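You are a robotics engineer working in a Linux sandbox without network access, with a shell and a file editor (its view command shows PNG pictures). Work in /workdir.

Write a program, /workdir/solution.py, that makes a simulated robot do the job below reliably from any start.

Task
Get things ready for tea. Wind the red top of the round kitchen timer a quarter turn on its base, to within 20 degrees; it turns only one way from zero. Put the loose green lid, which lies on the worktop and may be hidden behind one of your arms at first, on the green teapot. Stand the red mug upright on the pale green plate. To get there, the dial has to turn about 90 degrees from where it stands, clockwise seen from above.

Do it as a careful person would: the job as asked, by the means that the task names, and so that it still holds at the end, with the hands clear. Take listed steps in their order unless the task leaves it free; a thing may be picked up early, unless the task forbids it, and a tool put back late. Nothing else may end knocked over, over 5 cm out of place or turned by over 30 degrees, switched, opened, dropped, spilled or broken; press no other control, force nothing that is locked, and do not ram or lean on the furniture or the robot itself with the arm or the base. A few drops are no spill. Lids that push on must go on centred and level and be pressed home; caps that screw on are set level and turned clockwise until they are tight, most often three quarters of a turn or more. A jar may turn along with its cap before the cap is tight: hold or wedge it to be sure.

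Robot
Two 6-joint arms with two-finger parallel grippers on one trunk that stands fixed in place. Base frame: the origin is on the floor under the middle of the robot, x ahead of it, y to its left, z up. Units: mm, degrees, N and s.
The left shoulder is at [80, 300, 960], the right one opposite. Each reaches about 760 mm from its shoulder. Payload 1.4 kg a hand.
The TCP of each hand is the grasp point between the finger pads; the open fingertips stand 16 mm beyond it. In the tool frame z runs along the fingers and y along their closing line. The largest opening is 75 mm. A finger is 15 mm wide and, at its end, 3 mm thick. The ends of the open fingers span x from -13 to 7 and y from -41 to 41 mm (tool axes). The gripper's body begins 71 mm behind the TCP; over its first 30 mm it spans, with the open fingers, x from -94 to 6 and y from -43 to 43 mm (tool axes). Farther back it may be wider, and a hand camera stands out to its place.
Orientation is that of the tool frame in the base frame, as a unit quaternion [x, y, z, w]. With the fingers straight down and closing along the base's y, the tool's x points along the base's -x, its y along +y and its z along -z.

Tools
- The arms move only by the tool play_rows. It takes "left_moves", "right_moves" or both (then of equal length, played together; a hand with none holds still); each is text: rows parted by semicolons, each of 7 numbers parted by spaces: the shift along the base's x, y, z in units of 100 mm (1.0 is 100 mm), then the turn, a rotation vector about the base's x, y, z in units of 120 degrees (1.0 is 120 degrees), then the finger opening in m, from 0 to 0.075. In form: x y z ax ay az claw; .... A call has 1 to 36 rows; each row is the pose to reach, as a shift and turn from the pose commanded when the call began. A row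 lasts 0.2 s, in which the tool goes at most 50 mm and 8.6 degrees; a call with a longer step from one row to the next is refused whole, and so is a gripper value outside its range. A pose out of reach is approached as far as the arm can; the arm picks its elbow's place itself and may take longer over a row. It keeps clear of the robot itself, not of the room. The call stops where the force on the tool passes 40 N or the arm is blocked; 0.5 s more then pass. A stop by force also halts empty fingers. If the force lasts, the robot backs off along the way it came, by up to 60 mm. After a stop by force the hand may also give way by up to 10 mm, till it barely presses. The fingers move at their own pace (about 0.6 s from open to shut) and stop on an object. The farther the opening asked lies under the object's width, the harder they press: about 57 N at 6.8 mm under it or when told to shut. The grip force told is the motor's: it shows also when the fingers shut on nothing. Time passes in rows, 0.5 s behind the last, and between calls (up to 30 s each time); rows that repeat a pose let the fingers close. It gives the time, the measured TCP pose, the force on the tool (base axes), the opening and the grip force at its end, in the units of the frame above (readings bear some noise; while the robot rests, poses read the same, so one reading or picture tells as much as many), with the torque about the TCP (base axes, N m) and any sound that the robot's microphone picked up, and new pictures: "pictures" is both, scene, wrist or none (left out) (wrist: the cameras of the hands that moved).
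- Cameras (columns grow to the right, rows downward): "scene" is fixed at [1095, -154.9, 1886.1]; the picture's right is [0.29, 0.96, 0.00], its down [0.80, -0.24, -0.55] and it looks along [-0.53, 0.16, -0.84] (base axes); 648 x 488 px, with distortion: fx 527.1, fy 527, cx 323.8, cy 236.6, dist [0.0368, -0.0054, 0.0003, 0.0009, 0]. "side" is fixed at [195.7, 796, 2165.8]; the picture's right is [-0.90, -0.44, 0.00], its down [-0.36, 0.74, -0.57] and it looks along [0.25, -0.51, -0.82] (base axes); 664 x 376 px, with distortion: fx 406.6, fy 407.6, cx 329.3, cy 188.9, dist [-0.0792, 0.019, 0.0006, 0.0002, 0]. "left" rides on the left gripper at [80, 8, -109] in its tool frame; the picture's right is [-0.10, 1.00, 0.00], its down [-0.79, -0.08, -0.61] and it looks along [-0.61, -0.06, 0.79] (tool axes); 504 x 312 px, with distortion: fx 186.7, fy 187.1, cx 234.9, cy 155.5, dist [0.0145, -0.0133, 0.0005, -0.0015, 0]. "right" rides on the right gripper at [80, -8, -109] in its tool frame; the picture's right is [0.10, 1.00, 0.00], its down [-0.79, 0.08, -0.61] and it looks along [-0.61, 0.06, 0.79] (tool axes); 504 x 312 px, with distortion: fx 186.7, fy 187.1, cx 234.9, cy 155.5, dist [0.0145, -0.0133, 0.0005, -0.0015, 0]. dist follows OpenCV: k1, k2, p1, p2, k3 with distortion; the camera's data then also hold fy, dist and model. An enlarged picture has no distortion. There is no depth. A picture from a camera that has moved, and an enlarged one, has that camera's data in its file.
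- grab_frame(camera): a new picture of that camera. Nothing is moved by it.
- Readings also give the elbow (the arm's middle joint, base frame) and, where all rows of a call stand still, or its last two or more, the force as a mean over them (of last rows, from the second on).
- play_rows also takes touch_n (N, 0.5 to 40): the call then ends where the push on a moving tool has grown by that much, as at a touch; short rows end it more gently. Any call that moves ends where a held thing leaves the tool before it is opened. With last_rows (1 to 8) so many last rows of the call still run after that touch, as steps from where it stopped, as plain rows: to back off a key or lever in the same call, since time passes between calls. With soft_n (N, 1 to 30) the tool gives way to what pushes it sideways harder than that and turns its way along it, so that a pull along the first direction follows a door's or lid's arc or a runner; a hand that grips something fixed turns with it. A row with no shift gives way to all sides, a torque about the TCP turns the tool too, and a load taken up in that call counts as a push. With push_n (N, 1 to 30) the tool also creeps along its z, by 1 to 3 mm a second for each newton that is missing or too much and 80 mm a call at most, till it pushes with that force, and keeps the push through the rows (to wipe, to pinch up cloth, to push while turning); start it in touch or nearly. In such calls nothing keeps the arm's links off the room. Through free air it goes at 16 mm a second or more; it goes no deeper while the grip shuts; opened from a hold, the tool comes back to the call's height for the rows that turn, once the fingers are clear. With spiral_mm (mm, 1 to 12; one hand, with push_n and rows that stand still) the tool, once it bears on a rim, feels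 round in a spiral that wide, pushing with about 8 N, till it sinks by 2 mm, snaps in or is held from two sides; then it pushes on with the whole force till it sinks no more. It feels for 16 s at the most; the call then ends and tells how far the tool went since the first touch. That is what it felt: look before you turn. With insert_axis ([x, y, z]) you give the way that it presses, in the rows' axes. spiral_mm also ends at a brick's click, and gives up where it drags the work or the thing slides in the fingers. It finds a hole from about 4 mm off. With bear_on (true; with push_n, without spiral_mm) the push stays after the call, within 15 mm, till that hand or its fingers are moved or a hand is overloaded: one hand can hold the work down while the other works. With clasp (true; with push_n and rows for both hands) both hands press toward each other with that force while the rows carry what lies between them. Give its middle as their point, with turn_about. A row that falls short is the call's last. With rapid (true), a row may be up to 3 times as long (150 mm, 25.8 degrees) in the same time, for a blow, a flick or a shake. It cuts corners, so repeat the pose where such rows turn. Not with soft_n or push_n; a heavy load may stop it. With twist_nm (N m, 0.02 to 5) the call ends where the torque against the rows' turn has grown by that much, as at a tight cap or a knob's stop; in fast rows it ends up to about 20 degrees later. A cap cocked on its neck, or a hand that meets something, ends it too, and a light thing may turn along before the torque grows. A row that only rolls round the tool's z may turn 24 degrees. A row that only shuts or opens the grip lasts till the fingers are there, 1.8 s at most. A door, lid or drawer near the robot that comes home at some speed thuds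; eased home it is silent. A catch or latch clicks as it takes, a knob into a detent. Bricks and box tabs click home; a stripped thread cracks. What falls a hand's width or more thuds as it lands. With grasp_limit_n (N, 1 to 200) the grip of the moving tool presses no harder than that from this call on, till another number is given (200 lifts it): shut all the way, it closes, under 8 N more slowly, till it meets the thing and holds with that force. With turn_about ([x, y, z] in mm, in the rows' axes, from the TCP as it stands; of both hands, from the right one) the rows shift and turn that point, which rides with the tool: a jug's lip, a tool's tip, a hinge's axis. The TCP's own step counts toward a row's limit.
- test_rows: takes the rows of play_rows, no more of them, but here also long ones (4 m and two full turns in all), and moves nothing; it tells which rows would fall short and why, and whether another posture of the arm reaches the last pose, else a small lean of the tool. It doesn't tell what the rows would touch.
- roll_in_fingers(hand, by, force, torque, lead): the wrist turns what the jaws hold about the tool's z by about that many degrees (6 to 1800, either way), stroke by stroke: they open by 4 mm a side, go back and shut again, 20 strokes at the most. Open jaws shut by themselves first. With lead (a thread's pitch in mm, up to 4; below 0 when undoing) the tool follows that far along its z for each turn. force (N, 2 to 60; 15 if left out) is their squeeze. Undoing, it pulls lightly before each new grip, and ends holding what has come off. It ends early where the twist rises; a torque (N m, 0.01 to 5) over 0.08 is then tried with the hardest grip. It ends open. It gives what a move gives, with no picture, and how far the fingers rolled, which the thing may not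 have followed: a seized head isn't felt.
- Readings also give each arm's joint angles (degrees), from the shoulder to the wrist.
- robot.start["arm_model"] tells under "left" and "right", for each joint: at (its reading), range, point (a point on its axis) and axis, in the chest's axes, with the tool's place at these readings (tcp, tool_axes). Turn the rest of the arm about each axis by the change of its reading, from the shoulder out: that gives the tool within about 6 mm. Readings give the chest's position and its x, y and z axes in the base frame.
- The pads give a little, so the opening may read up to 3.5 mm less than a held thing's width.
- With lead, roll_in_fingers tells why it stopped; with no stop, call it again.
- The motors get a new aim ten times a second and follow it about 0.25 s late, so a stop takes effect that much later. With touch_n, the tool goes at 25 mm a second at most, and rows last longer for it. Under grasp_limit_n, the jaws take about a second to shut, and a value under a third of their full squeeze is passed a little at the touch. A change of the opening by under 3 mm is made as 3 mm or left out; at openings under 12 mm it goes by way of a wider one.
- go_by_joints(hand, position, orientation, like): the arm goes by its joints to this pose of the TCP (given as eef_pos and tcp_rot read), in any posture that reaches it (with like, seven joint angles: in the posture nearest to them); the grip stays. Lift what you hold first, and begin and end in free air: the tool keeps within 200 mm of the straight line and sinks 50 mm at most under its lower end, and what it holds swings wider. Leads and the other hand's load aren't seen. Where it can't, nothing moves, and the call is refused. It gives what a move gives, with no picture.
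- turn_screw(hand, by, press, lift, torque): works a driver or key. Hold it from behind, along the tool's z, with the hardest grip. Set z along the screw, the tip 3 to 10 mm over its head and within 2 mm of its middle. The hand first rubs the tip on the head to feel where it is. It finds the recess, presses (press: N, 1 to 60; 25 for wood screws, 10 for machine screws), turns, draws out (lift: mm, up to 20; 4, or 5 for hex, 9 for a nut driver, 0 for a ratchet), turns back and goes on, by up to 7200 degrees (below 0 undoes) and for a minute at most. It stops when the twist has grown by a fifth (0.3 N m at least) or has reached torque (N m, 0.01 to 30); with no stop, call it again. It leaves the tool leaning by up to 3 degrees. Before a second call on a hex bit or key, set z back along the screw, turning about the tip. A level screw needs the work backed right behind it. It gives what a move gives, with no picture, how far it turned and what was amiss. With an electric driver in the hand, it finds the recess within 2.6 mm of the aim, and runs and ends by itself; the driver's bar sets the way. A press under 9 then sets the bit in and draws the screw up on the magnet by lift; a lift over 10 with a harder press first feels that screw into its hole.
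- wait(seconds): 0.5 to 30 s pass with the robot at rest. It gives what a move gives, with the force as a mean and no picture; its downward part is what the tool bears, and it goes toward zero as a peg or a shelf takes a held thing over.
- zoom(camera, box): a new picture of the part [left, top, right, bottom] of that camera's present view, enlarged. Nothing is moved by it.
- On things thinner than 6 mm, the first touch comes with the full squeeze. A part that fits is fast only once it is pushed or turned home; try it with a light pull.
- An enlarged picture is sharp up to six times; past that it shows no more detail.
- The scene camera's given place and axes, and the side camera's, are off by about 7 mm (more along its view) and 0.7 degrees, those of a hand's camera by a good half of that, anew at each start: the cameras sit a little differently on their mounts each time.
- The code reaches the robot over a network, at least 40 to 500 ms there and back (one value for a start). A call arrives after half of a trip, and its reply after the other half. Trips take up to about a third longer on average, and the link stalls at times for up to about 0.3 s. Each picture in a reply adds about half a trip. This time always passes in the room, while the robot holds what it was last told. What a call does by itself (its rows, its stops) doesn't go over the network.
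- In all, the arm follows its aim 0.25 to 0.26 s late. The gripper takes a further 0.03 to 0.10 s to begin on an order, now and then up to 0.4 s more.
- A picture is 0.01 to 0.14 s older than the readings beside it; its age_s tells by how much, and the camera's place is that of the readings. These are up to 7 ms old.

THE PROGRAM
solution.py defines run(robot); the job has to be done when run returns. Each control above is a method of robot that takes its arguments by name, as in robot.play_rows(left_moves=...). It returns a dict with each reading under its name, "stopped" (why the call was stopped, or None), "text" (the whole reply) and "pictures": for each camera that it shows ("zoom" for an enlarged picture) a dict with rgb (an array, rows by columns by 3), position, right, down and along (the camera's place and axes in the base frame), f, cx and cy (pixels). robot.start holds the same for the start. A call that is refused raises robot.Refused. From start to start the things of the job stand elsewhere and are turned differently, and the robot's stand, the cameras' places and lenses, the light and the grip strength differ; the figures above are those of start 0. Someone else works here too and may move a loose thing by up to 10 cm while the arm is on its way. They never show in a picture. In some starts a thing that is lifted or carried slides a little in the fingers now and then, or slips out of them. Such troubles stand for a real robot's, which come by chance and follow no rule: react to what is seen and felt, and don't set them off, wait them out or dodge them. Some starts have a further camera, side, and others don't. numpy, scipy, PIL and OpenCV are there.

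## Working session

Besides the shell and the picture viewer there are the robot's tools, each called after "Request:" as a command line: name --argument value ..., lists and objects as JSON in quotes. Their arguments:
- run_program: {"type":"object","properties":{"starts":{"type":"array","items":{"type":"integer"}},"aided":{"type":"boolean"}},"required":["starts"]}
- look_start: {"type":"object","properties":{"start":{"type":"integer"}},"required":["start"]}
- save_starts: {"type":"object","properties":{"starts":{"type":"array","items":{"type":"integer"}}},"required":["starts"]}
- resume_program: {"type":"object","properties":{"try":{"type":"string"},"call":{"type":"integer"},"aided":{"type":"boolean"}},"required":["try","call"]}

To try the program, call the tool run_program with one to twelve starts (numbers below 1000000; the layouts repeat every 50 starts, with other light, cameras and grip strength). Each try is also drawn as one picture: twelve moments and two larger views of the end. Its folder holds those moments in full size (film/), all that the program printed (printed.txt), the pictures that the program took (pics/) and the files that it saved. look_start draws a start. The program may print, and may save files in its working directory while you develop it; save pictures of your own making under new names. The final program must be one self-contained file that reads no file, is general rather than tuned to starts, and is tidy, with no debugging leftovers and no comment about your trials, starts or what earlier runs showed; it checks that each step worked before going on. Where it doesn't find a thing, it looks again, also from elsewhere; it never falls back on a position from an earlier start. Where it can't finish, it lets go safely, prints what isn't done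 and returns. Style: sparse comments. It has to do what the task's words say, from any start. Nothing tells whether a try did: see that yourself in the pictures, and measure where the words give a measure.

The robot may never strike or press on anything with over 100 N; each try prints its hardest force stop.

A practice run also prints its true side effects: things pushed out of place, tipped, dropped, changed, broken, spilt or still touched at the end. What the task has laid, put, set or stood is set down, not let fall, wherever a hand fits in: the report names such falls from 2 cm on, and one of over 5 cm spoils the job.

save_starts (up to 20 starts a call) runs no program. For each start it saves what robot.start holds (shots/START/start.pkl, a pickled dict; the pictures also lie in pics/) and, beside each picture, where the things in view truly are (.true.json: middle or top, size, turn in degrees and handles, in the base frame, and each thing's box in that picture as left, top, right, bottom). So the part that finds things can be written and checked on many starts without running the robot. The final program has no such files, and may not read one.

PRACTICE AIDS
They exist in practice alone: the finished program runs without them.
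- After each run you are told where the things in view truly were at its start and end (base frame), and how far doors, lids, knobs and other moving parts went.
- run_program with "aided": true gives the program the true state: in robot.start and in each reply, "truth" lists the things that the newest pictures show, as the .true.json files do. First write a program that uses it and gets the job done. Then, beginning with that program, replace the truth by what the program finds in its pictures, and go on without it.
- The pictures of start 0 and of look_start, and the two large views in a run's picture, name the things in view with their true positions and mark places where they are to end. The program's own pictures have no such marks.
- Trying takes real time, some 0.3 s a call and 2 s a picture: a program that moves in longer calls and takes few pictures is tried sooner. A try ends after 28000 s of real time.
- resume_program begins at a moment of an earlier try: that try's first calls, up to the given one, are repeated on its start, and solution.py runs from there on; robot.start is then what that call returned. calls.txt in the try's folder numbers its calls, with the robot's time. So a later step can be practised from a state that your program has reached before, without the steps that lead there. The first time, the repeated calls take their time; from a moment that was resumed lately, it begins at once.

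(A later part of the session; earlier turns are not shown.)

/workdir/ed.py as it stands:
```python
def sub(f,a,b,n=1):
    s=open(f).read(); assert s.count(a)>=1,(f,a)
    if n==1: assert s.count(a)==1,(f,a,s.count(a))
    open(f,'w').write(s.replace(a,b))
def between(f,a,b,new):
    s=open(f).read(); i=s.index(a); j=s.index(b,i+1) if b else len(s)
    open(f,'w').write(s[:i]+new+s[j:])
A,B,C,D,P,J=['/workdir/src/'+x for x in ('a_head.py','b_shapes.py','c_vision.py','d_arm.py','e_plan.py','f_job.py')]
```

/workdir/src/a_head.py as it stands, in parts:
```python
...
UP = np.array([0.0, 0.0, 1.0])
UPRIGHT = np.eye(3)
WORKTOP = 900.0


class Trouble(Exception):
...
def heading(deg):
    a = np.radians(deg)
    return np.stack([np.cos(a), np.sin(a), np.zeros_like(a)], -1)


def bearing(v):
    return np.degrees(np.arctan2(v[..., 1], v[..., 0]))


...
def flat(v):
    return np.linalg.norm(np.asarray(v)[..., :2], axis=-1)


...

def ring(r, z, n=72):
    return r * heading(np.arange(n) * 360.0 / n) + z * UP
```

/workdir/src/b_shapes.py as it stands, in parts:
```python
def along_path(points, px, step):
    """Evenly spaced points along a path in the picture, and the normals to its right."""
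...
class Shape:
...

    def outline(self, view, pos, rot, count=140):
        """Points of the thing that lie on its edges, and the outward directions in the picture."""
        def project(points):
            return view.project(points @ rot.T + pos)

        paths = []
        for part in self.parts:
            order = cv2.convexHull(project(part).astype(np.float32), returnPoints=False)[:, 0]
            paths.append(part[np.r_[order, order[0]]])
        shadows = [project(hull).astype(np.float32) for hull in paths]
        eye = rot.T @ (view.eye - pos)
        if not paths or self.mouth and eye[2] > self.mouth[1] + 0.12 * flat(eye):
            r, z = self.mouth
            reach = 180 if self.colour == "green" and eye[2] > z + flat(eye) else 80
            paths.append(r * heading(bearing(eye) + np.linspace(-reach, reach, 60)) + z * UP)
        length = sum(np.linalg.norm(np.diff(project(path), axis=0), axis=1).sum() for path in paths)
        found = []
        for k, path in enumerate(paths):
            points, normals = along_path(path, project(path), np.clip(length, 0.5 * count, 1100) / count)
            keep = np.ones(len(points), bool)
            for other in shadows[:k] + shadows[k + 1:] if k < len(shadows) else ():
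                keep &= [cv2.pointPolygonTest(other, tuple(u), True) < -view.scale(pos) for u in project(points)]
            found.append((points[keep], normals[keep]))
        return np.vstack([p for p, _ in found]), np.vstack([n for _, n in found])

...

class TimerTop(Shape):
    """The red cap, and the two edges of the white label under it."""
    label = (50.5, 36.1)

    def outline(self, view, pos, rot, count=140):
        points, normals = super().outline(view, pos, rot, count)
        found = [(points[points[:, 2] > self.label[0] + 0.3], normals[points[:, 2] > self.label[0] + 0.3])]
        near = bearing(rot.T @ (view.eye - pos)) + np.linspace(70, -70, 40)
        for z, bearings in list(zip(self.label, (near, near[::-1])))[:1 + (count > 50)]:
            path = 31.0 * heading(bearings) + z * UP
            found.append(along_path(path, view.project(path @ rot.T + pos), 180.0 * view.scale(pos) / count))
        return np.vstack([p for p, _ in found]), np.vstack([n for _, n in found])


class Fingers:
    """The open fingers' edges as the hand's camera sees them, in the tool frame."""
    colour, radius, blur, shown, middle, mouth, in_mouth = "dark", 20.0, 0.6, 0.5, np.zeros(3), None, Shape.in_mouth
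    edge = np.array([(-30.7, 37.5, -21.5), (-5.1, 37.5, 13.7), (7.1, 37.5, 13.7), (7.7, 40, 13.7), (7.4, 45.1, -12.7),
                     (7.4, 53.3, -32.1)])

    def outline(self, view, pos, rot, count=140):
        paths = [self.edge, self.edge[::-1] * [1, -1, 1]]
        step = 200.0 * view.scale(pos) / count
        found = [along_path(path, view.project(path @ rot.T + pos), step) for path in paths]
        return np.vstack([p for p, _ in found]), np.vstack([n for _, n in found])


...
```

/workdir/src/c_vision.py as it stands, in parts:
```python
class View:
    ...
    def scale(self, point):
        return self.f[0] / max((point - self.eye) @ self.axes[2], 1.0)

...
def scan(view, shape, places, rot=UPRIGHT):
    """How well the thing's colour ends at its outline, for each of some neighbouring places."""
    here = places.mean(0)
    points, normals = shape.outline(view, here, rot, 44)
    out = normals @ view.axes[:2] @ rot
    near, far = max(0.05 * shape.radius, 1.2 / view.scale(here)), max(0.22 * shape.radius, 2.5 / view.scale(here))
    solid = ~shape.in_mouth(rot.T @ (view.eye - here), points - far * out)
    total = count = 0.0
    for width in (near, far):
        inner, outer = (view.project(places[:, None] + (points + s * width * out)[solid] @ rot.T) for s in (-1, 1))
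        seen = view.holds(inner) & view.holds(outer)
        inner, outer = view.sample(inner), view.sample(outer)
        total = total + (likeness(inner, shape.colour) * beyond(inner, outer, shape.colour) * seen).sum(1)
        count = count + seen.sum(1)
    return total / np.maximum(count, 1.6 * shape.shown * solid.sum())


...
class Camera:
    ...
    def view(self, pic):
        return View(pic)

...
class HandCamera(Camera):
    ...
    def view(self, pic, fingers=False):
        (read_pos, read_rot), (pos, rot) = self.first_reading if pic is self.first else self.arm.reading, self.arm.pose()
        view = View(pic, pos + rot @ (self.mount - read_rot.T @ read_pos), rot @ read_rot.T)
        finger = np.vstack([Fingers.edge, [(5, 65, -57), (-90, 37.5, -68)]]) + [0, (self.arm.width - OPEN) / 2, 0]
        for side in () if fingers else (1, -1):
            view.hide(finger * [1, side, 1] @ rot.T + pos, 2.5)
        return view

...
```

View /workdir/m0.png

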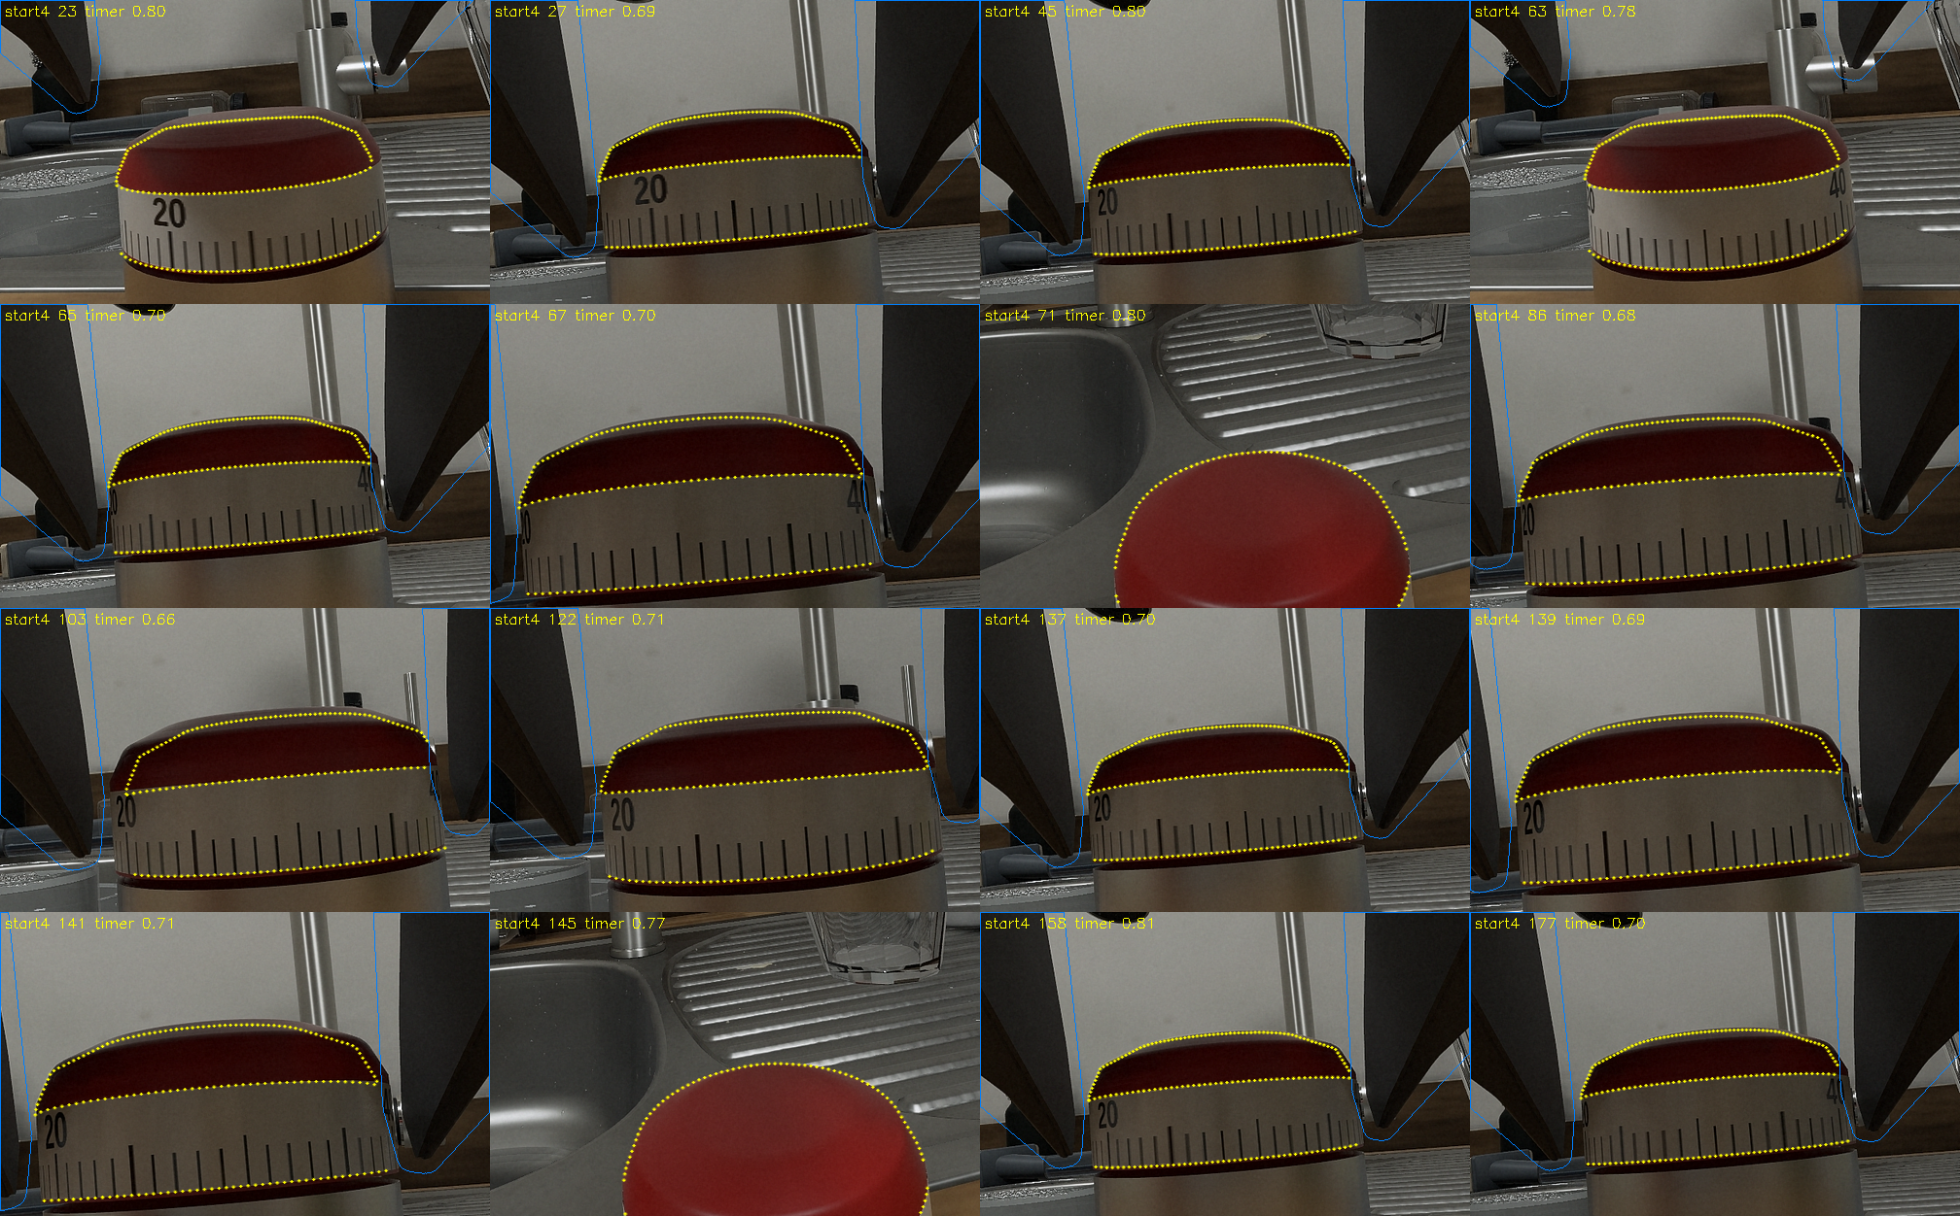

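```bash
cd /workdir && python - <<'E'
from ed import *
between(B,'class TimerTop','class Fingers','''class TimerTop(Shape):
    """The red cap and the two edges of the white label. At a grazing angle the glossy top shows no clear edge."""

    def outline(self, view, pos, rot, count=FINE):
        points, normals = super().outline(view, pos, rot, count)
        eye = rot.T @ (view.eye - pos)
        keep = (points[:, 2] > 50.8) & (points[:, 2] < (58.0 if eye[2] < 61.0 + 0.25 * flat(eye) else np.inf))
        found, near = [(points[keep], normals[keep])], heading(bearing(eye) + np.linspace(70, -70, 40))
        edges = [31.0 * near + 50.5 * UP] + [31.0 * near[::-1] + 36.1 * UP] * bool(count == FINE and view.scale(pos) > 3.3)
        found += [along_path(edge, view.project(edge @ rot.T + pos), 180.0 * view.scale(pos) / count) for edge in edges]
        return np.vstack([p for p, _ in found]), np.vstack([n for _, n in found])


''')
sub(B,'count=140','count=FINE',0)
sub(B,'''

def ring(r, z, n=72):''','''
COARSE, FINE = 44, 140  # points on an outline


def ring(r, z, n=72):''') if False else None
sub(A,'WORKTOP = 900.0\n','WORKTOP = 900.0\nCOARSE, FINE = 44, 140  # points on an outline\n')
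sub(C,'shape.outline(view, here, rot, 44)','shape.outline(view, here, rot, COARSE)')
E
python t28.py 020_start0 020_start1 020_start4 020_start8 020_start17 020_start27
```

```text
020_start0 9 e [ -4.7  -5.9   7.7  -3.2  -3.0] sd [  1.0   1.3   0.3   0.7   0.9] max [  1.8   2.2   0.4   1.7   2.0] sup min 0.93 med 0.97 score min 0.89
   far sup [0.99, 0.72, 0.94, 0.77, 0.93] was [1.0, 0.7, 0.99, 0.74, 0.97]
020_start1 13 e [  1.7  -1.3  -4.6  -3.0   0.2] sd [  0.4   1.2   0.4   0.3   0.6] max [  0.9   2.3   0.8   0.7   1.5] sup min 0.88 med 0.97 score min 0.83
   far sup [0.97, 0.39, 0.88, 0.35, 0.88, 0.32, 0.9] was [1.0, 0.33, 0.79, 0.38, 0.82, 0.4, 0.82]
020_start4 61 e [  1.9   1.3  -4.3   0.7   1.9] sd [  1.1   1.2   0.5   0.1   0.3] max [  2.5   2.6   1.2   0.3   0.9] sup min 0.77 med 0.97 score min 0.85
   far sup [0.95, 0.84, 0.87, 0.82, 0.87, 0.85, 0.9] was [1.0, 0.74, 0.91, 0.75, 0.89, 0.74, 0.91]
020_start8 17 e [  1.2   0.3  -4.9   1.3   1.6] sd [ 12.8   2.1   1.2   0.4   0.4] max [ 53.9   7.6   3.8   1.6   0.9] sup min 0.88 med 0.96 score min 0.81
   far sup [0.98] was [1.0]
020_start17 9 e [  1.3  -0.0  -0.3  -2.6  -1.1] sd [  0.8   2.0   0.2   0.2   1.1] max [  1.7   5.4   0.4   0.4   2.5] sup min 0.92 med 0.96 score min 0.67
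   far sup [0.94, 0.92, 0.78, 0.96, 0.77] was [1.0, 0.86, 0.59, 0.91, 0.55]
020_start27 9 e [  3.2  11.9 -18.1   5.7   6.7] sd [  2.7   4.4   4.9   0.4   0.6] max [  4.4   6.9  10.7   0.7   1.3] sup min 0.89 med 0.95 score min 0.70
   far sup [0.57, 0.26, 0.26] was [0.73, 0.31, 0.36]
```

View /workdir/m0.png

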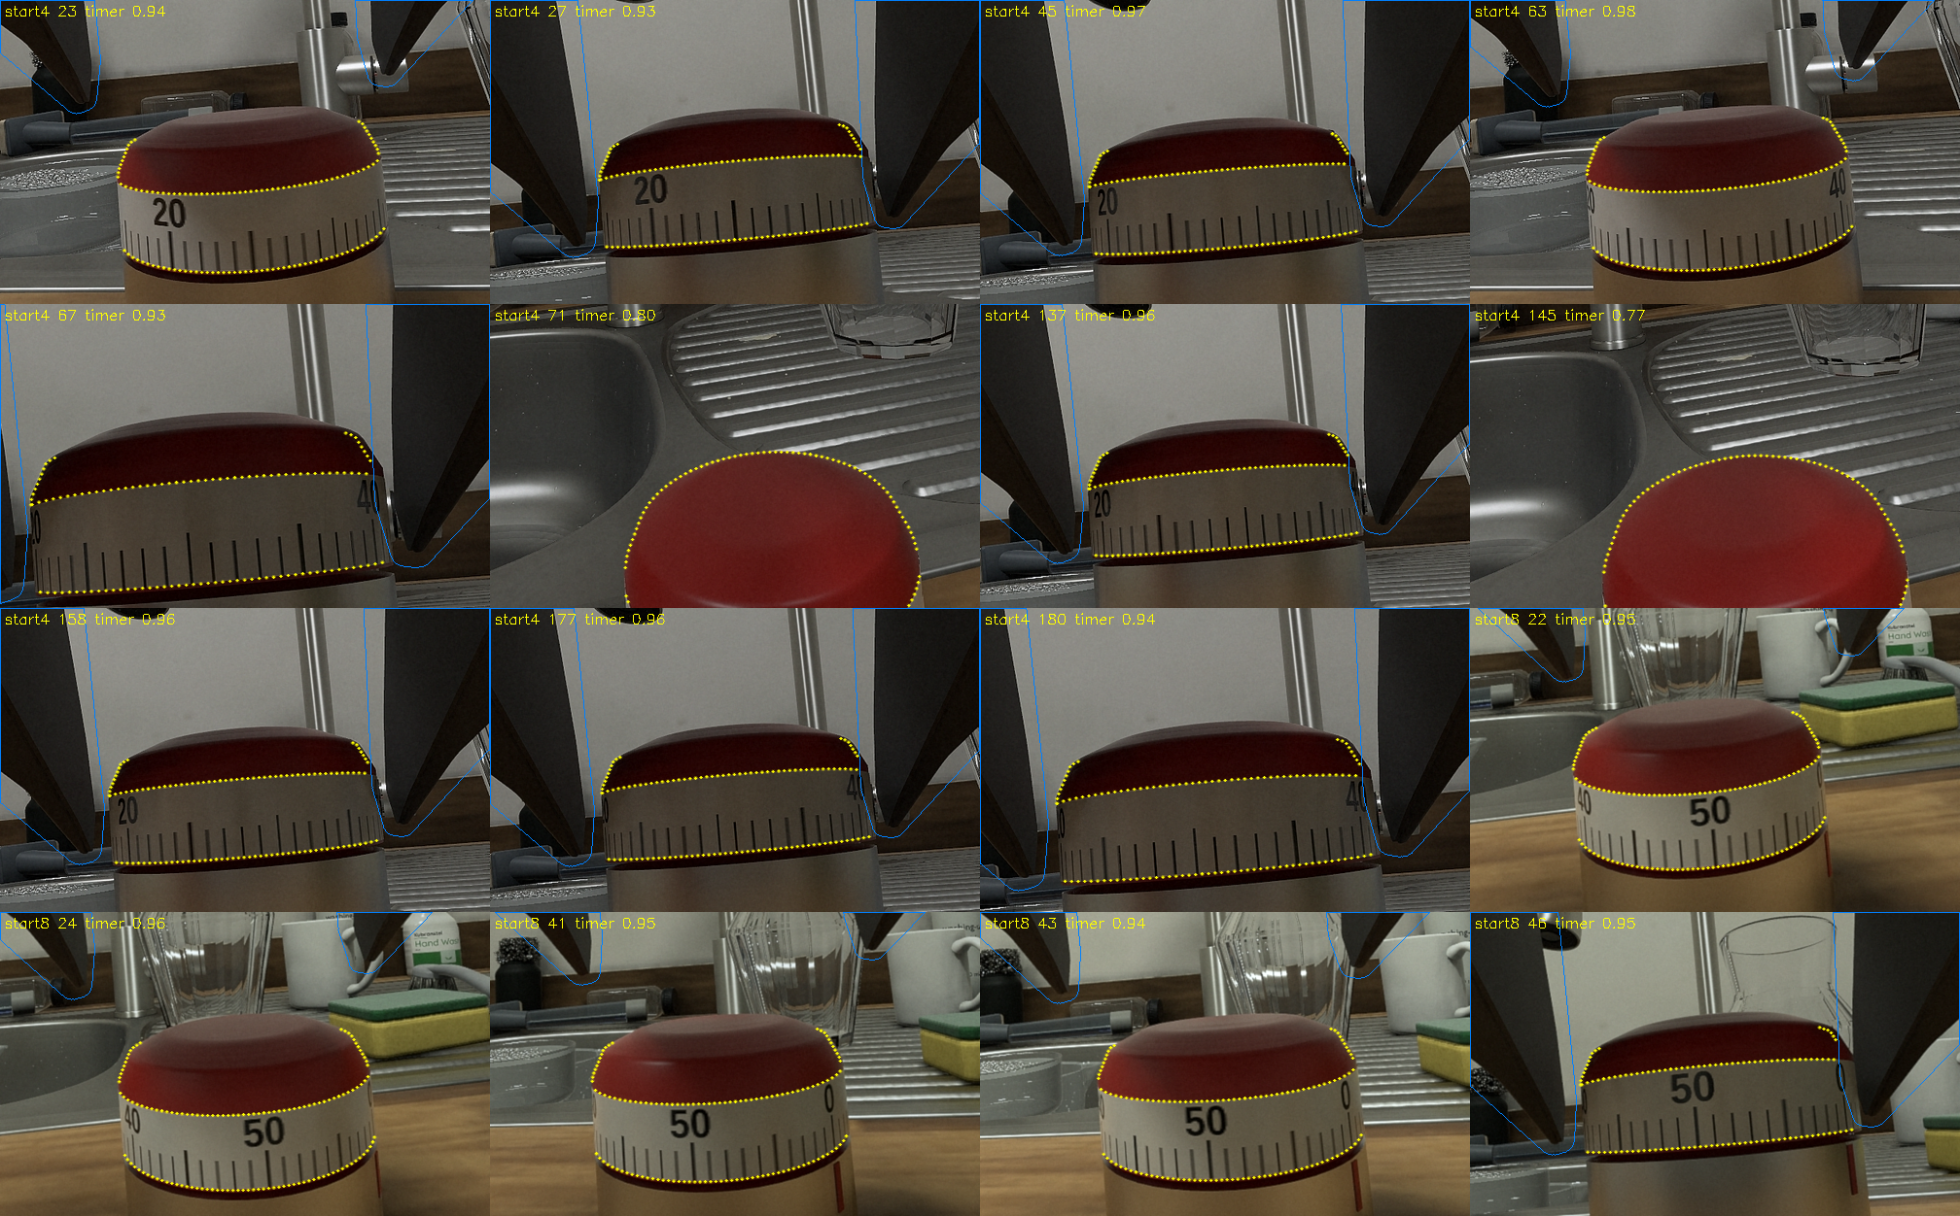

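```bash
cd /workdir && cat build.sh && wc -l src/* && cat src/a_head.py src/b_shapes.py
```

```text
cd /workdir; if [ "$1" = final ]; then cat src/[a-f]_*.py > solution.py; else cat src/[a-f]_*.py dev_shim.py > solution.py; fi; python -m py_compile solution.py
   75 src/a_head.py
   98 src/b_shapes.py
  296 src/c_vision.py
  207 src/d_arm.py
  194 src/e_plan.py
  352 src/f_job.py
 1222 total
"""Get things ready for tea: wind the timer, put the lid on the teapot, stand the mug on the plate.

The fixed cameras find the things. Each hand then measures them against its own fingertips by
fitting their outlines, since the arms' readings are off by some millimetres and degrees.
Units are mm, degrees and N. A thing's place is the middle of its underside.
"""
import itertools
from collections import namedtuple

import cv2
import numpy as np
from numpy.lib.stride_tricks import sliding_window_view
from scipy.ndimage import gaussian_filter1d, maximum_filter1d
from scipy.spatial.transform import Rotation

UP = np.array([0.0, 0.0, 1.0])
UPRIGHT = np.eye(3)
WORKTOP = 900.0
COARSE, FINE = 44, 140  # points on an outline


class Trouble(Exception):
    """A step went wrong: the hands withdraw and it is tried afresh."""


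class Outdated(Trouble):
    """What has been seen has overtaken the plan: the step is planned again."""


def unit(v):
    return v / np.linalg.norm(v, axis=-1, keepdims=True)


def heading(deg):
    a = np.radians(deg)
    return np.stack([np.cos(a), np.sin(a), np.zeros_like(a)], -1)


def bearing(v):
    return np.degrees(np.arctan2(v[..., 1], v[..., 0]))


def wrap(deg):
    return (deg + 180.0) % 360.0 - 180.0


def turn(rotvec_deg):
    return Rotation.from_rotvec(np.radians(rotvec_deg)).as_matrix()


def turn_of(matrix):
    return np.degrees(Rotation.from_matrix(matrix).as_rotvec())


def tilt_of(rot):
    return np.degrees(np.arccos(np.clip(rot[2, 2], -1, 1)))


def flat(v):
    return np.linalg.norm(np.asarray(v)[..., :2], axis=-1)


def ramp(x, lo, hi):
    return np.clip((x - lo) / (hi - lo), 0.0, 1.0)


def ease(steps):
    """Shares of a way of so many full steps, with shorter ones at both ends."""
    count = int(np.ceil(steps + 1.5))
    speed = np.minimum(np.minimum(np.arange(count) + 1.0, (count - np.arange(count)) * 0.8 - 0.3), 2.0)
    return (np.cumsum(speed) / speed.sum())[:, None]


def ring(r, z, n=72):
    return r * heading(np.arange(n) * 360.0 / n) + z * UP


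def along_path(points, px, step):
    """Evenly spaced points along a path in the picture, and the normals to its right."""
    edge = np.diff(px, axis=0)
    length = np.r_[0, np.cumsum(np.linalg.norm(edge, axis=1) + 1e-9)]
    at = np.arange(min(step, length[-1]) / 2, length[-1], step)
    k = np.searchsorted(length, at) - 1
    share = ((at - length[k]) / (length[k + 1] - length[k]))[:, None]
    return points[k] + share * (points[k + 1] - points[k]), unit(edge[k] + 1e-9)[:, ::-1] * [1, -1]


class Shape:
    """A round thing. Its convex parts, its mouth and its handle's line are given as (radius, height).

    A picture has to take in a share of its outline (shown), and to bear out enough of that to within blur mm.
    """

    def __init__(self, colour, enough, profiles, mouth=None, handle=(), blur=0.6, shown=0.5):
        self.colour, self.enough, self.blur, self.shown = colour, enough, blur, shown
        self.mouth, self.handle = mouth, np.array(handle, float)
        self.parts = [np.vstack([ring(r, z) for r, z in profile]) for profile in profiles]
        self.points = np.vstack(self.parts or [ring(*mouth)])
        self.radius, self.middle = flat(self.points).max(), UP * (self.points[:, 2].min() + self.points[:, 2].max()) / 2

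    def outline(self, view, pos, rot, count=FINE):
        """Points of the thing that lie on its edges, and the outward directions in the picture."""
        def project(points):
            return view.project(points @ rot.T + pos)

        paths = []
        for part in self.parts:
            order = cv2.convexHull(project(part).astype(np.float32), returnPoints=False)[:, 0]
            paths.append(part[np.r_[order, order[0]]])
        shadows = [project(hull).astype(np.float32) for hull in paths]
        eye = rot.T @ (view.eye - pos)
        if not paths or self.mouth and eye[2] > self.mouth[1] + 0.12 * flat(eye):
            r, z = self.mouth
            reach = 180 if self.colour == "green" and eye[2] > z + flat(eye) else 80
            paths.append(r * heading(bearing(eye) + np.linspace(-reach, reach, 60)) + z * UP)
        length = sum(np.linalg.norm(np.diff(project(path), axis=0), axis=1).sum() for path in paths)
        found = []
        for k, path in enumerate(paths):
            points, normals = along_path(path, project(path), np.clip(length, 0.5 * count, 1100) / count)
            keep = np.ones(len(points), bool)
            for other in shadows[:k] + shadows[k + 1:] if k < len(shadows) else ():
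                keep &= [cv2.pointPolygonTest(other, tuple(u), True) < -view.scale(pos) for u in project(points)]
            found.append((points[keep], normals[keep]))
        return np.vstack([p for p, _ in found]), np.vstack([n for _, n in found])

    def in_mouth(self, eye, points):
        if not self.mouth:
            return np.zeros(len(points), bool)
        share = (self.mouth[1] - eye[2]) / (points[:, 2] - eye[2] + 1e-9)
        return (share > 0) & (flat(eye + share[:, None] * (points - eye)) < self.mouth[0])


class TimerTop(Shape):
    """The red cap and the two edges of the white label. At a grazing angle the glossy top shows no clear edge."""

    def outline(self, view, pos, rot, count=FINE):
        points, normals = super().outline(view, pos, rot, count)
        eye = rot.T @ (view.eye - pos)
        keep = (points[:, 2] > 50.8) & (points[:, 2] < (58.0 if eye[2] < 61.0 + 0.25 * flat(eye) else np.inf))
        found, near = [(points[keep], normals[keep])], heading(bearing(eye) + np.linspace(70, -70, 40))
        edges = [31.0 * near + 50.5 * UP] + [31.0 * near[::-1] + 36.1 * UP] * bool(count == FINE and view.scale(pos) > 3.3)
        found += [along_path(edge, view.project(edge @ rot.T + pos), 180.0 * view.scale(pos) / count) for edge in edges]
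        return np.vstack([p for p, _ in found]), np.vstack([n for _, n in found])


class Fingers:
    """The open fingers' edges as the hand's camera sees them, in the tool frame."""
    colour, radius, blur, shown, middle, mouth, in_mouth = "dark", 20.0, 0.6, 0.5, np.zeros(3), None, Shape.in_mouth
    edge = np.array([(-30.7, 37.5, -21.5), (-5.1, 37.5, 13.7), (7.1, 37.5, 13.7), (7.7, 40, 13.7), (7.4, 45.1, -12.7),
                     (7.4, 53.3, -32.1)])

    def outline(self, view, pos, rot, count=FINE):
        paths = [self.edge, self.edge[::-1] * [1, -1, 1]]
        step = 200.0 * view.scale(pos) / count
        found = [along_path(path, view.project(path @ rot.T + pos), step) for path in paths]
        return np.vstack([p for p, _ in found]), np.vstack([n for _, n in found])


LID_TOP = [[(43, 9), (43, 10.5), (41.3, 11.4), (33.7, 15.5), (22.3, 20.4), (8, 22.7)], [(5.1, 22), (4.8, 31)],
           [(5.2, 30.3), (8.8, 33.4), (9.6, 36.2), (8.2, 40), (5.1, 40)]]
SHAPES = {
    "pot": Shape("green", 0.42, [[(45, 1), (52.3, 9), (62, 27), (68, 50), (68.8, 65), (67.4, 82), (62.4, 98),
                                  (55.4, 108), (43, 115)], [(42.4, 115), (42.4, 118), (40.4, 119)]], (39.2, 117.2),
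                 [(76, 94), (90, 96), (108, 88), (118, 68), (110, 50), (92, 34), (76, 25),
                  (-80, 45), (-95, 55), (-102, 65), (-107, 75), (-112, 85), (-117, 95), (-124, 108)], blur=1.5),
    "mug": Shape("red", 0.5, [[(33.1, 0), (37.5, 3.3), (39.1, 93.4), (36.9, 95)]], (37.7, 95.2),
                 [(46, 77), (55, 80), (66, 72), (71, 64), (72, 56), (71, 47), (68, 38), (56, 22), (46, 16)]),
    "plate": Shape("pale", 0.5, [[(99, 20), (100, 19)]], blur=1.5, shown=0.25),
    "lid": Shape("green", 0.55, LID_TOP),
    "timer": TimerTop("red", 0.7, [[(30.85, 50.4), (30.6, 52), (27.9, 57.6), (23.5, 59.5), (19.5, 61.5)]]),
}
POT_MOUTH = Shape("green", 0.7, [], SHAPES["pot"].mouth)
LIFTED_LID = Shape("green", 0.55, LID_TOP + [[(35.5, 0), (37, 9)]])
```

```bash
cd /workdir && cat src/c_vision.py
```

```text
class View:
    """A picture with its camera, which may be set right by a turn and a shift."""

    def __init__(self, pic, shift=0.0, rot=UPRIGHT):
        self.rgb = np.asarray(pic["rgb"], np.float32)
        self.eye = rot @ np.asarray(pic["position"], float) + shift
        self.axes = np.array([pic["right"], pic["down"], pic["along"]], float) @ rot.T
        self.f = np.array([pic["f"], pic.get("fy", pic["f"])], float)
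        self.centre = np.array([pic["cx"], pic["cy"]], float)
        self.dist = np.asarray(pic.get("dist", np.zeros(5)), float)
        self.size = np.array(self.rgb.shape[1::-1])
        self.clear = np.ones(self.rgb.shape[:2], np.uint8)
        log = np.log(cv2.GaussianBlur(self.rgb, (0, 0), 0.8) + 12.0)
        self.tones = np.dstack([log[..., 0] - log[..., 1], log[..., 2] - log[..., 1], 0.5 * log.mean(2)])

    def project(self, points):
        d = (points - self.eye) @ self.axes.T
        depth = np.maximum(d[..., 2], 1.0)
        x, y = np.clip(d[..., 0] / depth, -2, 2), np.clip(d[..., 1] / depth, -2, 2)
        k1, k2, p1, p2, k3 = self.dist
        r2 = x * x + y * y
        k = 1 + r2 * (k1 + r2 * (k2 + r2 * k3))
        xy = [x * k + 2 * p1 * x * y + p2 * (r2 + 2 * x * x), y * k + p1 * (r2 + 2 * y * y) + 2 * p2 * x * y]
        return np.stack(xy, -1) * self.f + self.centre

    def scale(self, point):
        return self.f[0] / max((point - self.eye) @ self.axes[2], 1.0)

    def hide(self, points, margin):
        """Leave out what lies behind these points' hull, and margin mm around it."""
        hull = cv2.convexHull(np.round(self.project(points)).astype(np.int32))
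        cv2.fillConvexPoly(self.clear, hull, 0)
        cv2.polylines(self.clear, [hull], True, 0, int(np.clip(2 * margin * self.scale(points.mean(0)), 1, 100)))

    def holds(self, px):
        at = np.clip(px, 0, self.size - 1).astype(int)
        return np.all((px >= 1) & (px <= self.size - 2), -1) & (self.clear[at[..., 1], at[..., 0]] > 0)

    def sample(self, px, image=None):
        image, px = self.tones if image is None else image, px.astype(np.float32)
        return cv2.remap(image, px[..., 0], px[..., 1], cv2.INTER_LINEAR, borderMode=cv2.BORDER_REPLICATE)


def likeness(tones, colour):
    red, blue, light = tones[..., 0], tones[..., 1], tones[..., 2]
    if colour == "red":
        return ramp(red + 0.8 * blue, 0.08, 0.3)
    if colour == "green":
        return ramp(-red - 0.35 * blue, 0.08, 0.22)
    if colour == "pale":
        return np.minimum(ramp(-red - 0.7 * blue, 0.08, 0.17), ramp(-red, -0.1, 0.0)) * ramp(light, 2.1, 2.3)
    return ramp(-light, -2.35, -2.05)


def beyond(inner, outer, colour):
    """Whether the outer tones lie off the thing: of another colour, or in a dark hollow of a green one."""
    hollow = ramp(inner[..., 2] - outer[..., 2], 0.2, 0.4) if colour == "green" else 0.0
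    return np.maximum(1.0 - likeness(outer, colour), hollow)


def edges(view, px, normals, span, colour):
    """Offset and strength of the best edge within span pixels along each normal."""
    step = max(span / 12.0, 0.5)
    reach, width = int(np.ceil(span / step)), max(int(round(max(span / 4.0, 1.5) / step)), 2)
    offsets = np.arange(-reach - 2 * width, reach + 2 * width + 1) * step
    line = view.sample(px[:, None] + normals[:, None] * offsets[:, None])
    total = np.concatenate([np.zeros_like(line[:, :1]), np.cumsum(line, 1)], 1)
    i = np.arange(2 * reach + 1) + 2 * width
    inner, outer = (total[:, i] - total[:, i - width]) / width, (total[:, i + width + 1] - total[:, i + 1]) / width
    deep = (total[:, i] - total[:, i - 2 * width]) / (2 * width)
    far = (total[:, i + 2 * width + 1] - total[:, i + width + 1]) / width
    gate = (0.25 + 0.75 * likeness(deep, colour)) * (0.4 + 0.6 * beyond(deep, far, colour))
    strength = np.linalg.norm(inner - outer, axis=2) * gate
    score = strength * (1.0 - 0.4 * (offsets[i] / span) ** 2)
    best = score.argmax(1)
    close = offsets[i][best, None] + np.linspace(-1, 1, 9) * max(2.5, 1.5 * step)
    rgb = view.sample(px[:, None] + normals[:, None] * close[..., None], view.rgb)
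    slope = np.maximum((np.diff(rgb, axis=1) * (rgb[:, -1:] - rgb[:, :1])).sum(2), 1e-3) ** 2
    return (slope * (close[:, 1:] + close[:, :-1])).sum(1) / (2 * slope.sum(1)), strength[np.arange(len(px)), best]


class Fit:
    def __init__(self, pos, rot, support=0.0):
        self.pos, self.rot, self.support, self.score = pos, rot, support, 0.0

    def worth(self):
        return self.support * (0.3 + self.score)


def fit_outline(view, shape, pos, rot, slack, spans=(6, 4, 3, 2, 1.5, 1.5)):
    """Move the thing onto its edges. slack: how far x, y, z (mm) and the two tilts (deg) may be off."""
    middle, change = pos + rot @ shape.middle, np.zeros(5)
    prior = np.diag(1.0 / np.square(slack))

    def pose(v):
        tilted = turn([v[3], v[4], 0.0]) @ rot
        return middle + v[:3] - tilted @ shape.middle, tilted

    def place(points, v):
        p, r = pose(v)
        return points @ r.T + p

    for span_mm in spans:
        points, normals = shape.outline(view, *pose(change))
        px = view.project(place(points, change))
        seen = view.holds(px)
        if seen.sum() < 12:
            return Fit(pos, rot)
        scale = view.scale(middle + change[:3])
        span = max(span_mm * scale, 2.5 * shape.blur * scale, 2.5)
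        found, strength = edges(view, px[seen], normals[seen], span, shape.colour)
        jac = np.stack([((view.project(place(points, change + 0.1 * e)) - px) * normals).sum(1)[seen] / 0.1
                        for e in np.eye(5)], 1)
        step, noise = np.zeros(5), max(0.5 * span, 1.2 * scale)
        for tolerance in (1.0, 0.6, 0.4, 0.3):
            miss = found - jac @ step
            weight = ramp(strength, 0.02, 0.12) / (1 + (miss / (tolerance * span)) ** 2) ** 2 / noise ** 2
            info = (jac.T * weight) @ jac + prior
            step = np.linalg.solve(info, jac.T @ (weight * found) - prior @ change)
        change += step
    good = (np.abs(found - jac @ step) < max(shape.blur * scale, 1.2)) & (strength > 0.04)
    return Fit(*pose(change), good.sum() / max(seen.sum(), shape.shown * len(seen)))


def scan(view, shape, places, rot=UPRIGHT):
    """How well the thing's colour ends at its outline, for each of some neighbouring places."""
    here = places.mean(0)
    points, normals = shape.outline(view, here, rot, COARSE)
    out = normals @ view.axes[:2] @ rot
    near, far = max(0.05 * shape.radius, 1.2 / view.scale(here)), max(0.22 * shape.radius, 2.5 / view.scale(here))
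    solid = ~shape.in_mouth(rot.T @ (view.eye - here), points - far * out)
    total = count = 0.0
    for width in (near, far):
        inner, outer = (view.project(places[:, None] + (points + s * width * out)[solid] @ rot.T) for s in (-1, 1))
        seen = view.holds(inner) & view.holds(outer)
        inner, outer = view.sample(inner), view.sample(outer)
        total = total + (likeness(inner, shape.colour) * beyond(inner, outer, shape.colour) * seen).sum(1)
        count = count + seen.sum(1)
    return total / np.maximum(count, 1.6 * shape.shown * solid.sum())


def likely_places(view, shape, low, high):
    """Up to three places on the worktop between two corners where the thing may stand, with their scores."""
    step, places, scores = max(5.0, shape.radius / 9), [], []
    xs, ys = (np.array_split(np.arange(a, b, step), np.ceil((b - a) / 130)) for a, b in zip(low, high))
    for x, y in itertools.product(xs, ys):
        tile = np.stack(np.meshgrid(x, y, [WORKTOP]), -1).reshape(-1, 3)
        tile = tile[view.holds(view.project(tile + shape.middle))]
        if len(tile):
            places.append(tile)
            scores.append(scan(view, shape, tile))
    if not places:
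        return []
    places, scores, peaks = np.vstack(places), np.concatenate(scores), []
    while len(peaks) < 3 and scores.max() > 0.2:
        peaks.append((places[scores.argmax()], scores.max()))
        scores = np.where(flat(places - peaks[-1][0]) < shape.radius, 0.0, scores)
    return peaks


def places_round(view, pos, aside, up, deep):
    """A grid of places about pos: across the view, up and down, and along the view."""
    ahead, step = unit((pos - view.eye) * [1, 1, 0]), 3.0 if aside < 60 else 5.0
    ranges = [np.arange(-int(r / s), int(r / s) + 1) * s for r, s in ((aside, step), (up, step), (deep, 2 * step))]
    return pos + np.stack(np.meshgrid(*ranges), -1).reshape(-1, 3) @ np.array([np.cross(UP, ahead), UP, ahead])


def locate(view, shape, pos, rot, window, tilt):
    """The best fit within a window (aside, up, deep, mm) about pos, tilted by some tilt degrees at most.

    A fit close to the expected pose is preferred.
    """
    best = fit_outline(view, shape, pos, rot, [4, 4, 4, tilt / 2, tilt / 2], (3.5, 2.5, 2, 1.5, 1.5))
    best.score = scan(view, shape, best.pos[None], best.rot)[0]
    if best.support > 0.85:
        return best
    places = places_round(view, pos, *window)
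    score, to_beat = scan(view, shape, places, rot), 1.2 * best.worth()
    for _ in range(3):
        k = score.argmax()
        if score[k] < 0.12 or best.support > 0.85:
            break
        fit = fit_outline(view, shape, places[k], rot, [15, 15, 15, tilt, tilt],
                          np.r_[0.16 * shape.radius, 0.12 * shape.radius, 0.08 * shape.radius, 3, 2, 1.5, 1.5])
        fit.score = scan(view, shape, fit.pos[None], fit.rot)[0]
        if fit.worth() > to_beat:
            best, to_beat = fit, fit.worth()
        score = np.where(np.linalg.norm(places - places[k], axis=1) < 12, 0.0, score)
    return best


def read_handle(view, shape, fit):
    """For every fifth degree of bearing, how much the picture speaks for the handle pointing there."""
    line = shape.handle[:, :1] * heading(np.arange(0.0, 360, 5))[:, None] + shape.handle[:, 1:] * UP
    px = view.project(line @ fit.rot.T + fit.pos)
    body = cv2.convexHull(view.project(shape.points @ fit.rot.T + fit.pos).astype(np.float32))
    off = np.array([[cv2.pointPolygonTest(body, tuple(u), True) for u in row] for row in px]) < -2 * view.scale(fit.pos)
    return ((likeness(view.sample(px), shape.colour) - 0.4) * (off & view.holds(px))).mean(1)


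def unroll(view, fit, heights):
    """The timer's side at these heights and every degree of bearing, and how well each degree shows."""
    out = heading(np.arange(360.0))
    points = (31.0 * out + heights[:, None, None] * UP) @ fit.rot.T + fit.pos
    px = view.project(points)
    facing = (unit((view.eye - points[0]) * [1, 1, 0]) * out).sum(1)
    return view.sample(px), ramp(facing, 0.25, 0.6) * view.holds(px).all(0)


def printed_scale():
    """The numbers and long ticks on the dial, by height and degree. The 30 is lost in the label's seam."""
    scale = np.zeros((20, 360), np.float32)
    scale[15:, ::30] = 0.7
    for minutes in (0, 10, 20, 40, 50):
        ink = cv2.putText(np.zeros((100, 200), np.uint8), str(minutes), (10, 80), cv2.FONT_HERSHEY_SIMPLEX, 2.5, 255, 7)
        x, y, w, h = cv2.boundingRect(ink)
        half = 4 * len(str(minutes))
        number = cv2.resize(ink[y:y + h, x:x + w], (2 * half - 1, 12), interpolation=cv2.INTER_AREA)
        scale[2:14, 6 * minutes + np.arange(1 - half, half)] = number / 255
    return scale


def read_dial(view, fit):
    """For each bearing, how well the picture agrees with the dial's zero pointing there."""
    def smooth(band):
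        return cv2.GaussianBlur(np.tile(band, 3), (0, 0), 1.0)[:, 360:720]

    tones, shows = unroll(view, fit, 50.2 - 0.5 * np.arange(20))
    light = tones[..., 2]
    paper = cv2.medianBlur(np.tile(cv2.dilate(np.percentile(light, 80, axis=0)[None].astype(np.float32), np.ones((1, 7))), 3), 5)
    ink = smooth(np.maximum(paper[:, 360:720] - light, 0.0))[2:]
    ink -= (ink * shows).sum(1, keepdims=True) / (shows.sum() + 1e-6)
    scale = smooth(printed_scale())[2:]
    scales = np.stack([np.roll(scale, k, 1) for k in range(360)])
    scales -= (scales * shows).sum(2, keepdims=True) / (shows.sum() + 1e-6)
    spread = np.sqrt((scales ** 2 * shows).sum((1, 2)) * (ink ** 2 * shows).sum())
    return (scales * ink * shows).sum((1, 2)) / (spread + 1e-6)


def read_mark(view, fit):
    """For each bearing, how much a thin red line stands out on the base."""
    tones, shows = unroll(view, fit, np.linspace(24.0, 30.0, 7))
    red = np.median(tones[..., 0] + 0.5 * tones[..., 1], axis=0)
    beside = np.maximum(np.roll(red, 6), np.roll(red, -6))
    return (red - beside) * (shows > 0.3)


class Camera:
    def __init__(self, robot, name):
        self.robot, self.name, self.first = robot, name, robot.start["pictures"][name]

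    def view(self, pic):
        return View(pic)

    def whole(self):
        return self.view(self.robot.grab_frame(camera=self.name)["pictures"][self.name])

    def close_up(self, points, margin):
        """An enlarged view of these points and margin mm around them."""
        lens = self.view(self.first)
        px, margin = lens.project(points), margin * lens.scale(points.mean(0))
        low = np.clip(px.min(0) - margin, 0, lens.size - 40)
        high = np.clip(px.max(0) + margin, low + 40, lens.size)
        return self.view(self.robot.zoom(camera=self.name, box=[int(v) for v in (*low, *high)])["pictures"]["zoom"])


class HandCamera(Camera):
    """Its views are placed by the hand's true pose, and leave out the fingers."""

    def __init__(self, arm):
        super().__init__(arm.robot, arm.side)
        self.arm, self.first_reading, self.mount = arm, arm.reading, np.zeros(3)

    def view(self, pic, fingers=False):
        (read_pos, read_rot), (pos, rot) = self.first_reading if pic is self.first else self.arm.reading, self.arm.pose()
        view = View(pic, pos + rot @ (self.mount - read_rot.T @ read_pos), rot @ read_rot.T)
        finger = np.vstack([Fingers.edge, [(5, 65, -57), (-90, 37.5, -68)]]) + [0, (self.arm.width - OPEN) / 2, 0]
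        for side in () if fingers else (1, -1):
            view.hide(finger * [1, side, 1] @ rot.T + pos, 2.5)
        return view

    def lens(self):
        """The camera's place and axes in the tool frame."""
        view, (pos, rot) = self.view(self.first), self.arm.pose()
        return (view.eye - pos) @ rot, view.axes @ rot

    def calibrate(self):
        """Find from the open fingers how the camera sits on its mount."""
        pic = self.robot.zoom(camera=self.name, box=[150, 110, 325, 215])["pictures"]["zoom"]
        pos, rot = self.arm.pose()
        fit = locate(self.view(pic, fingers=True), Fingers(), pos, rot, (9, 9, 12), 0.01)
        if fit.support > 0.75:
            self.mount += (pos - fit.pos) @ rot
        return fit.support > 0.75
```

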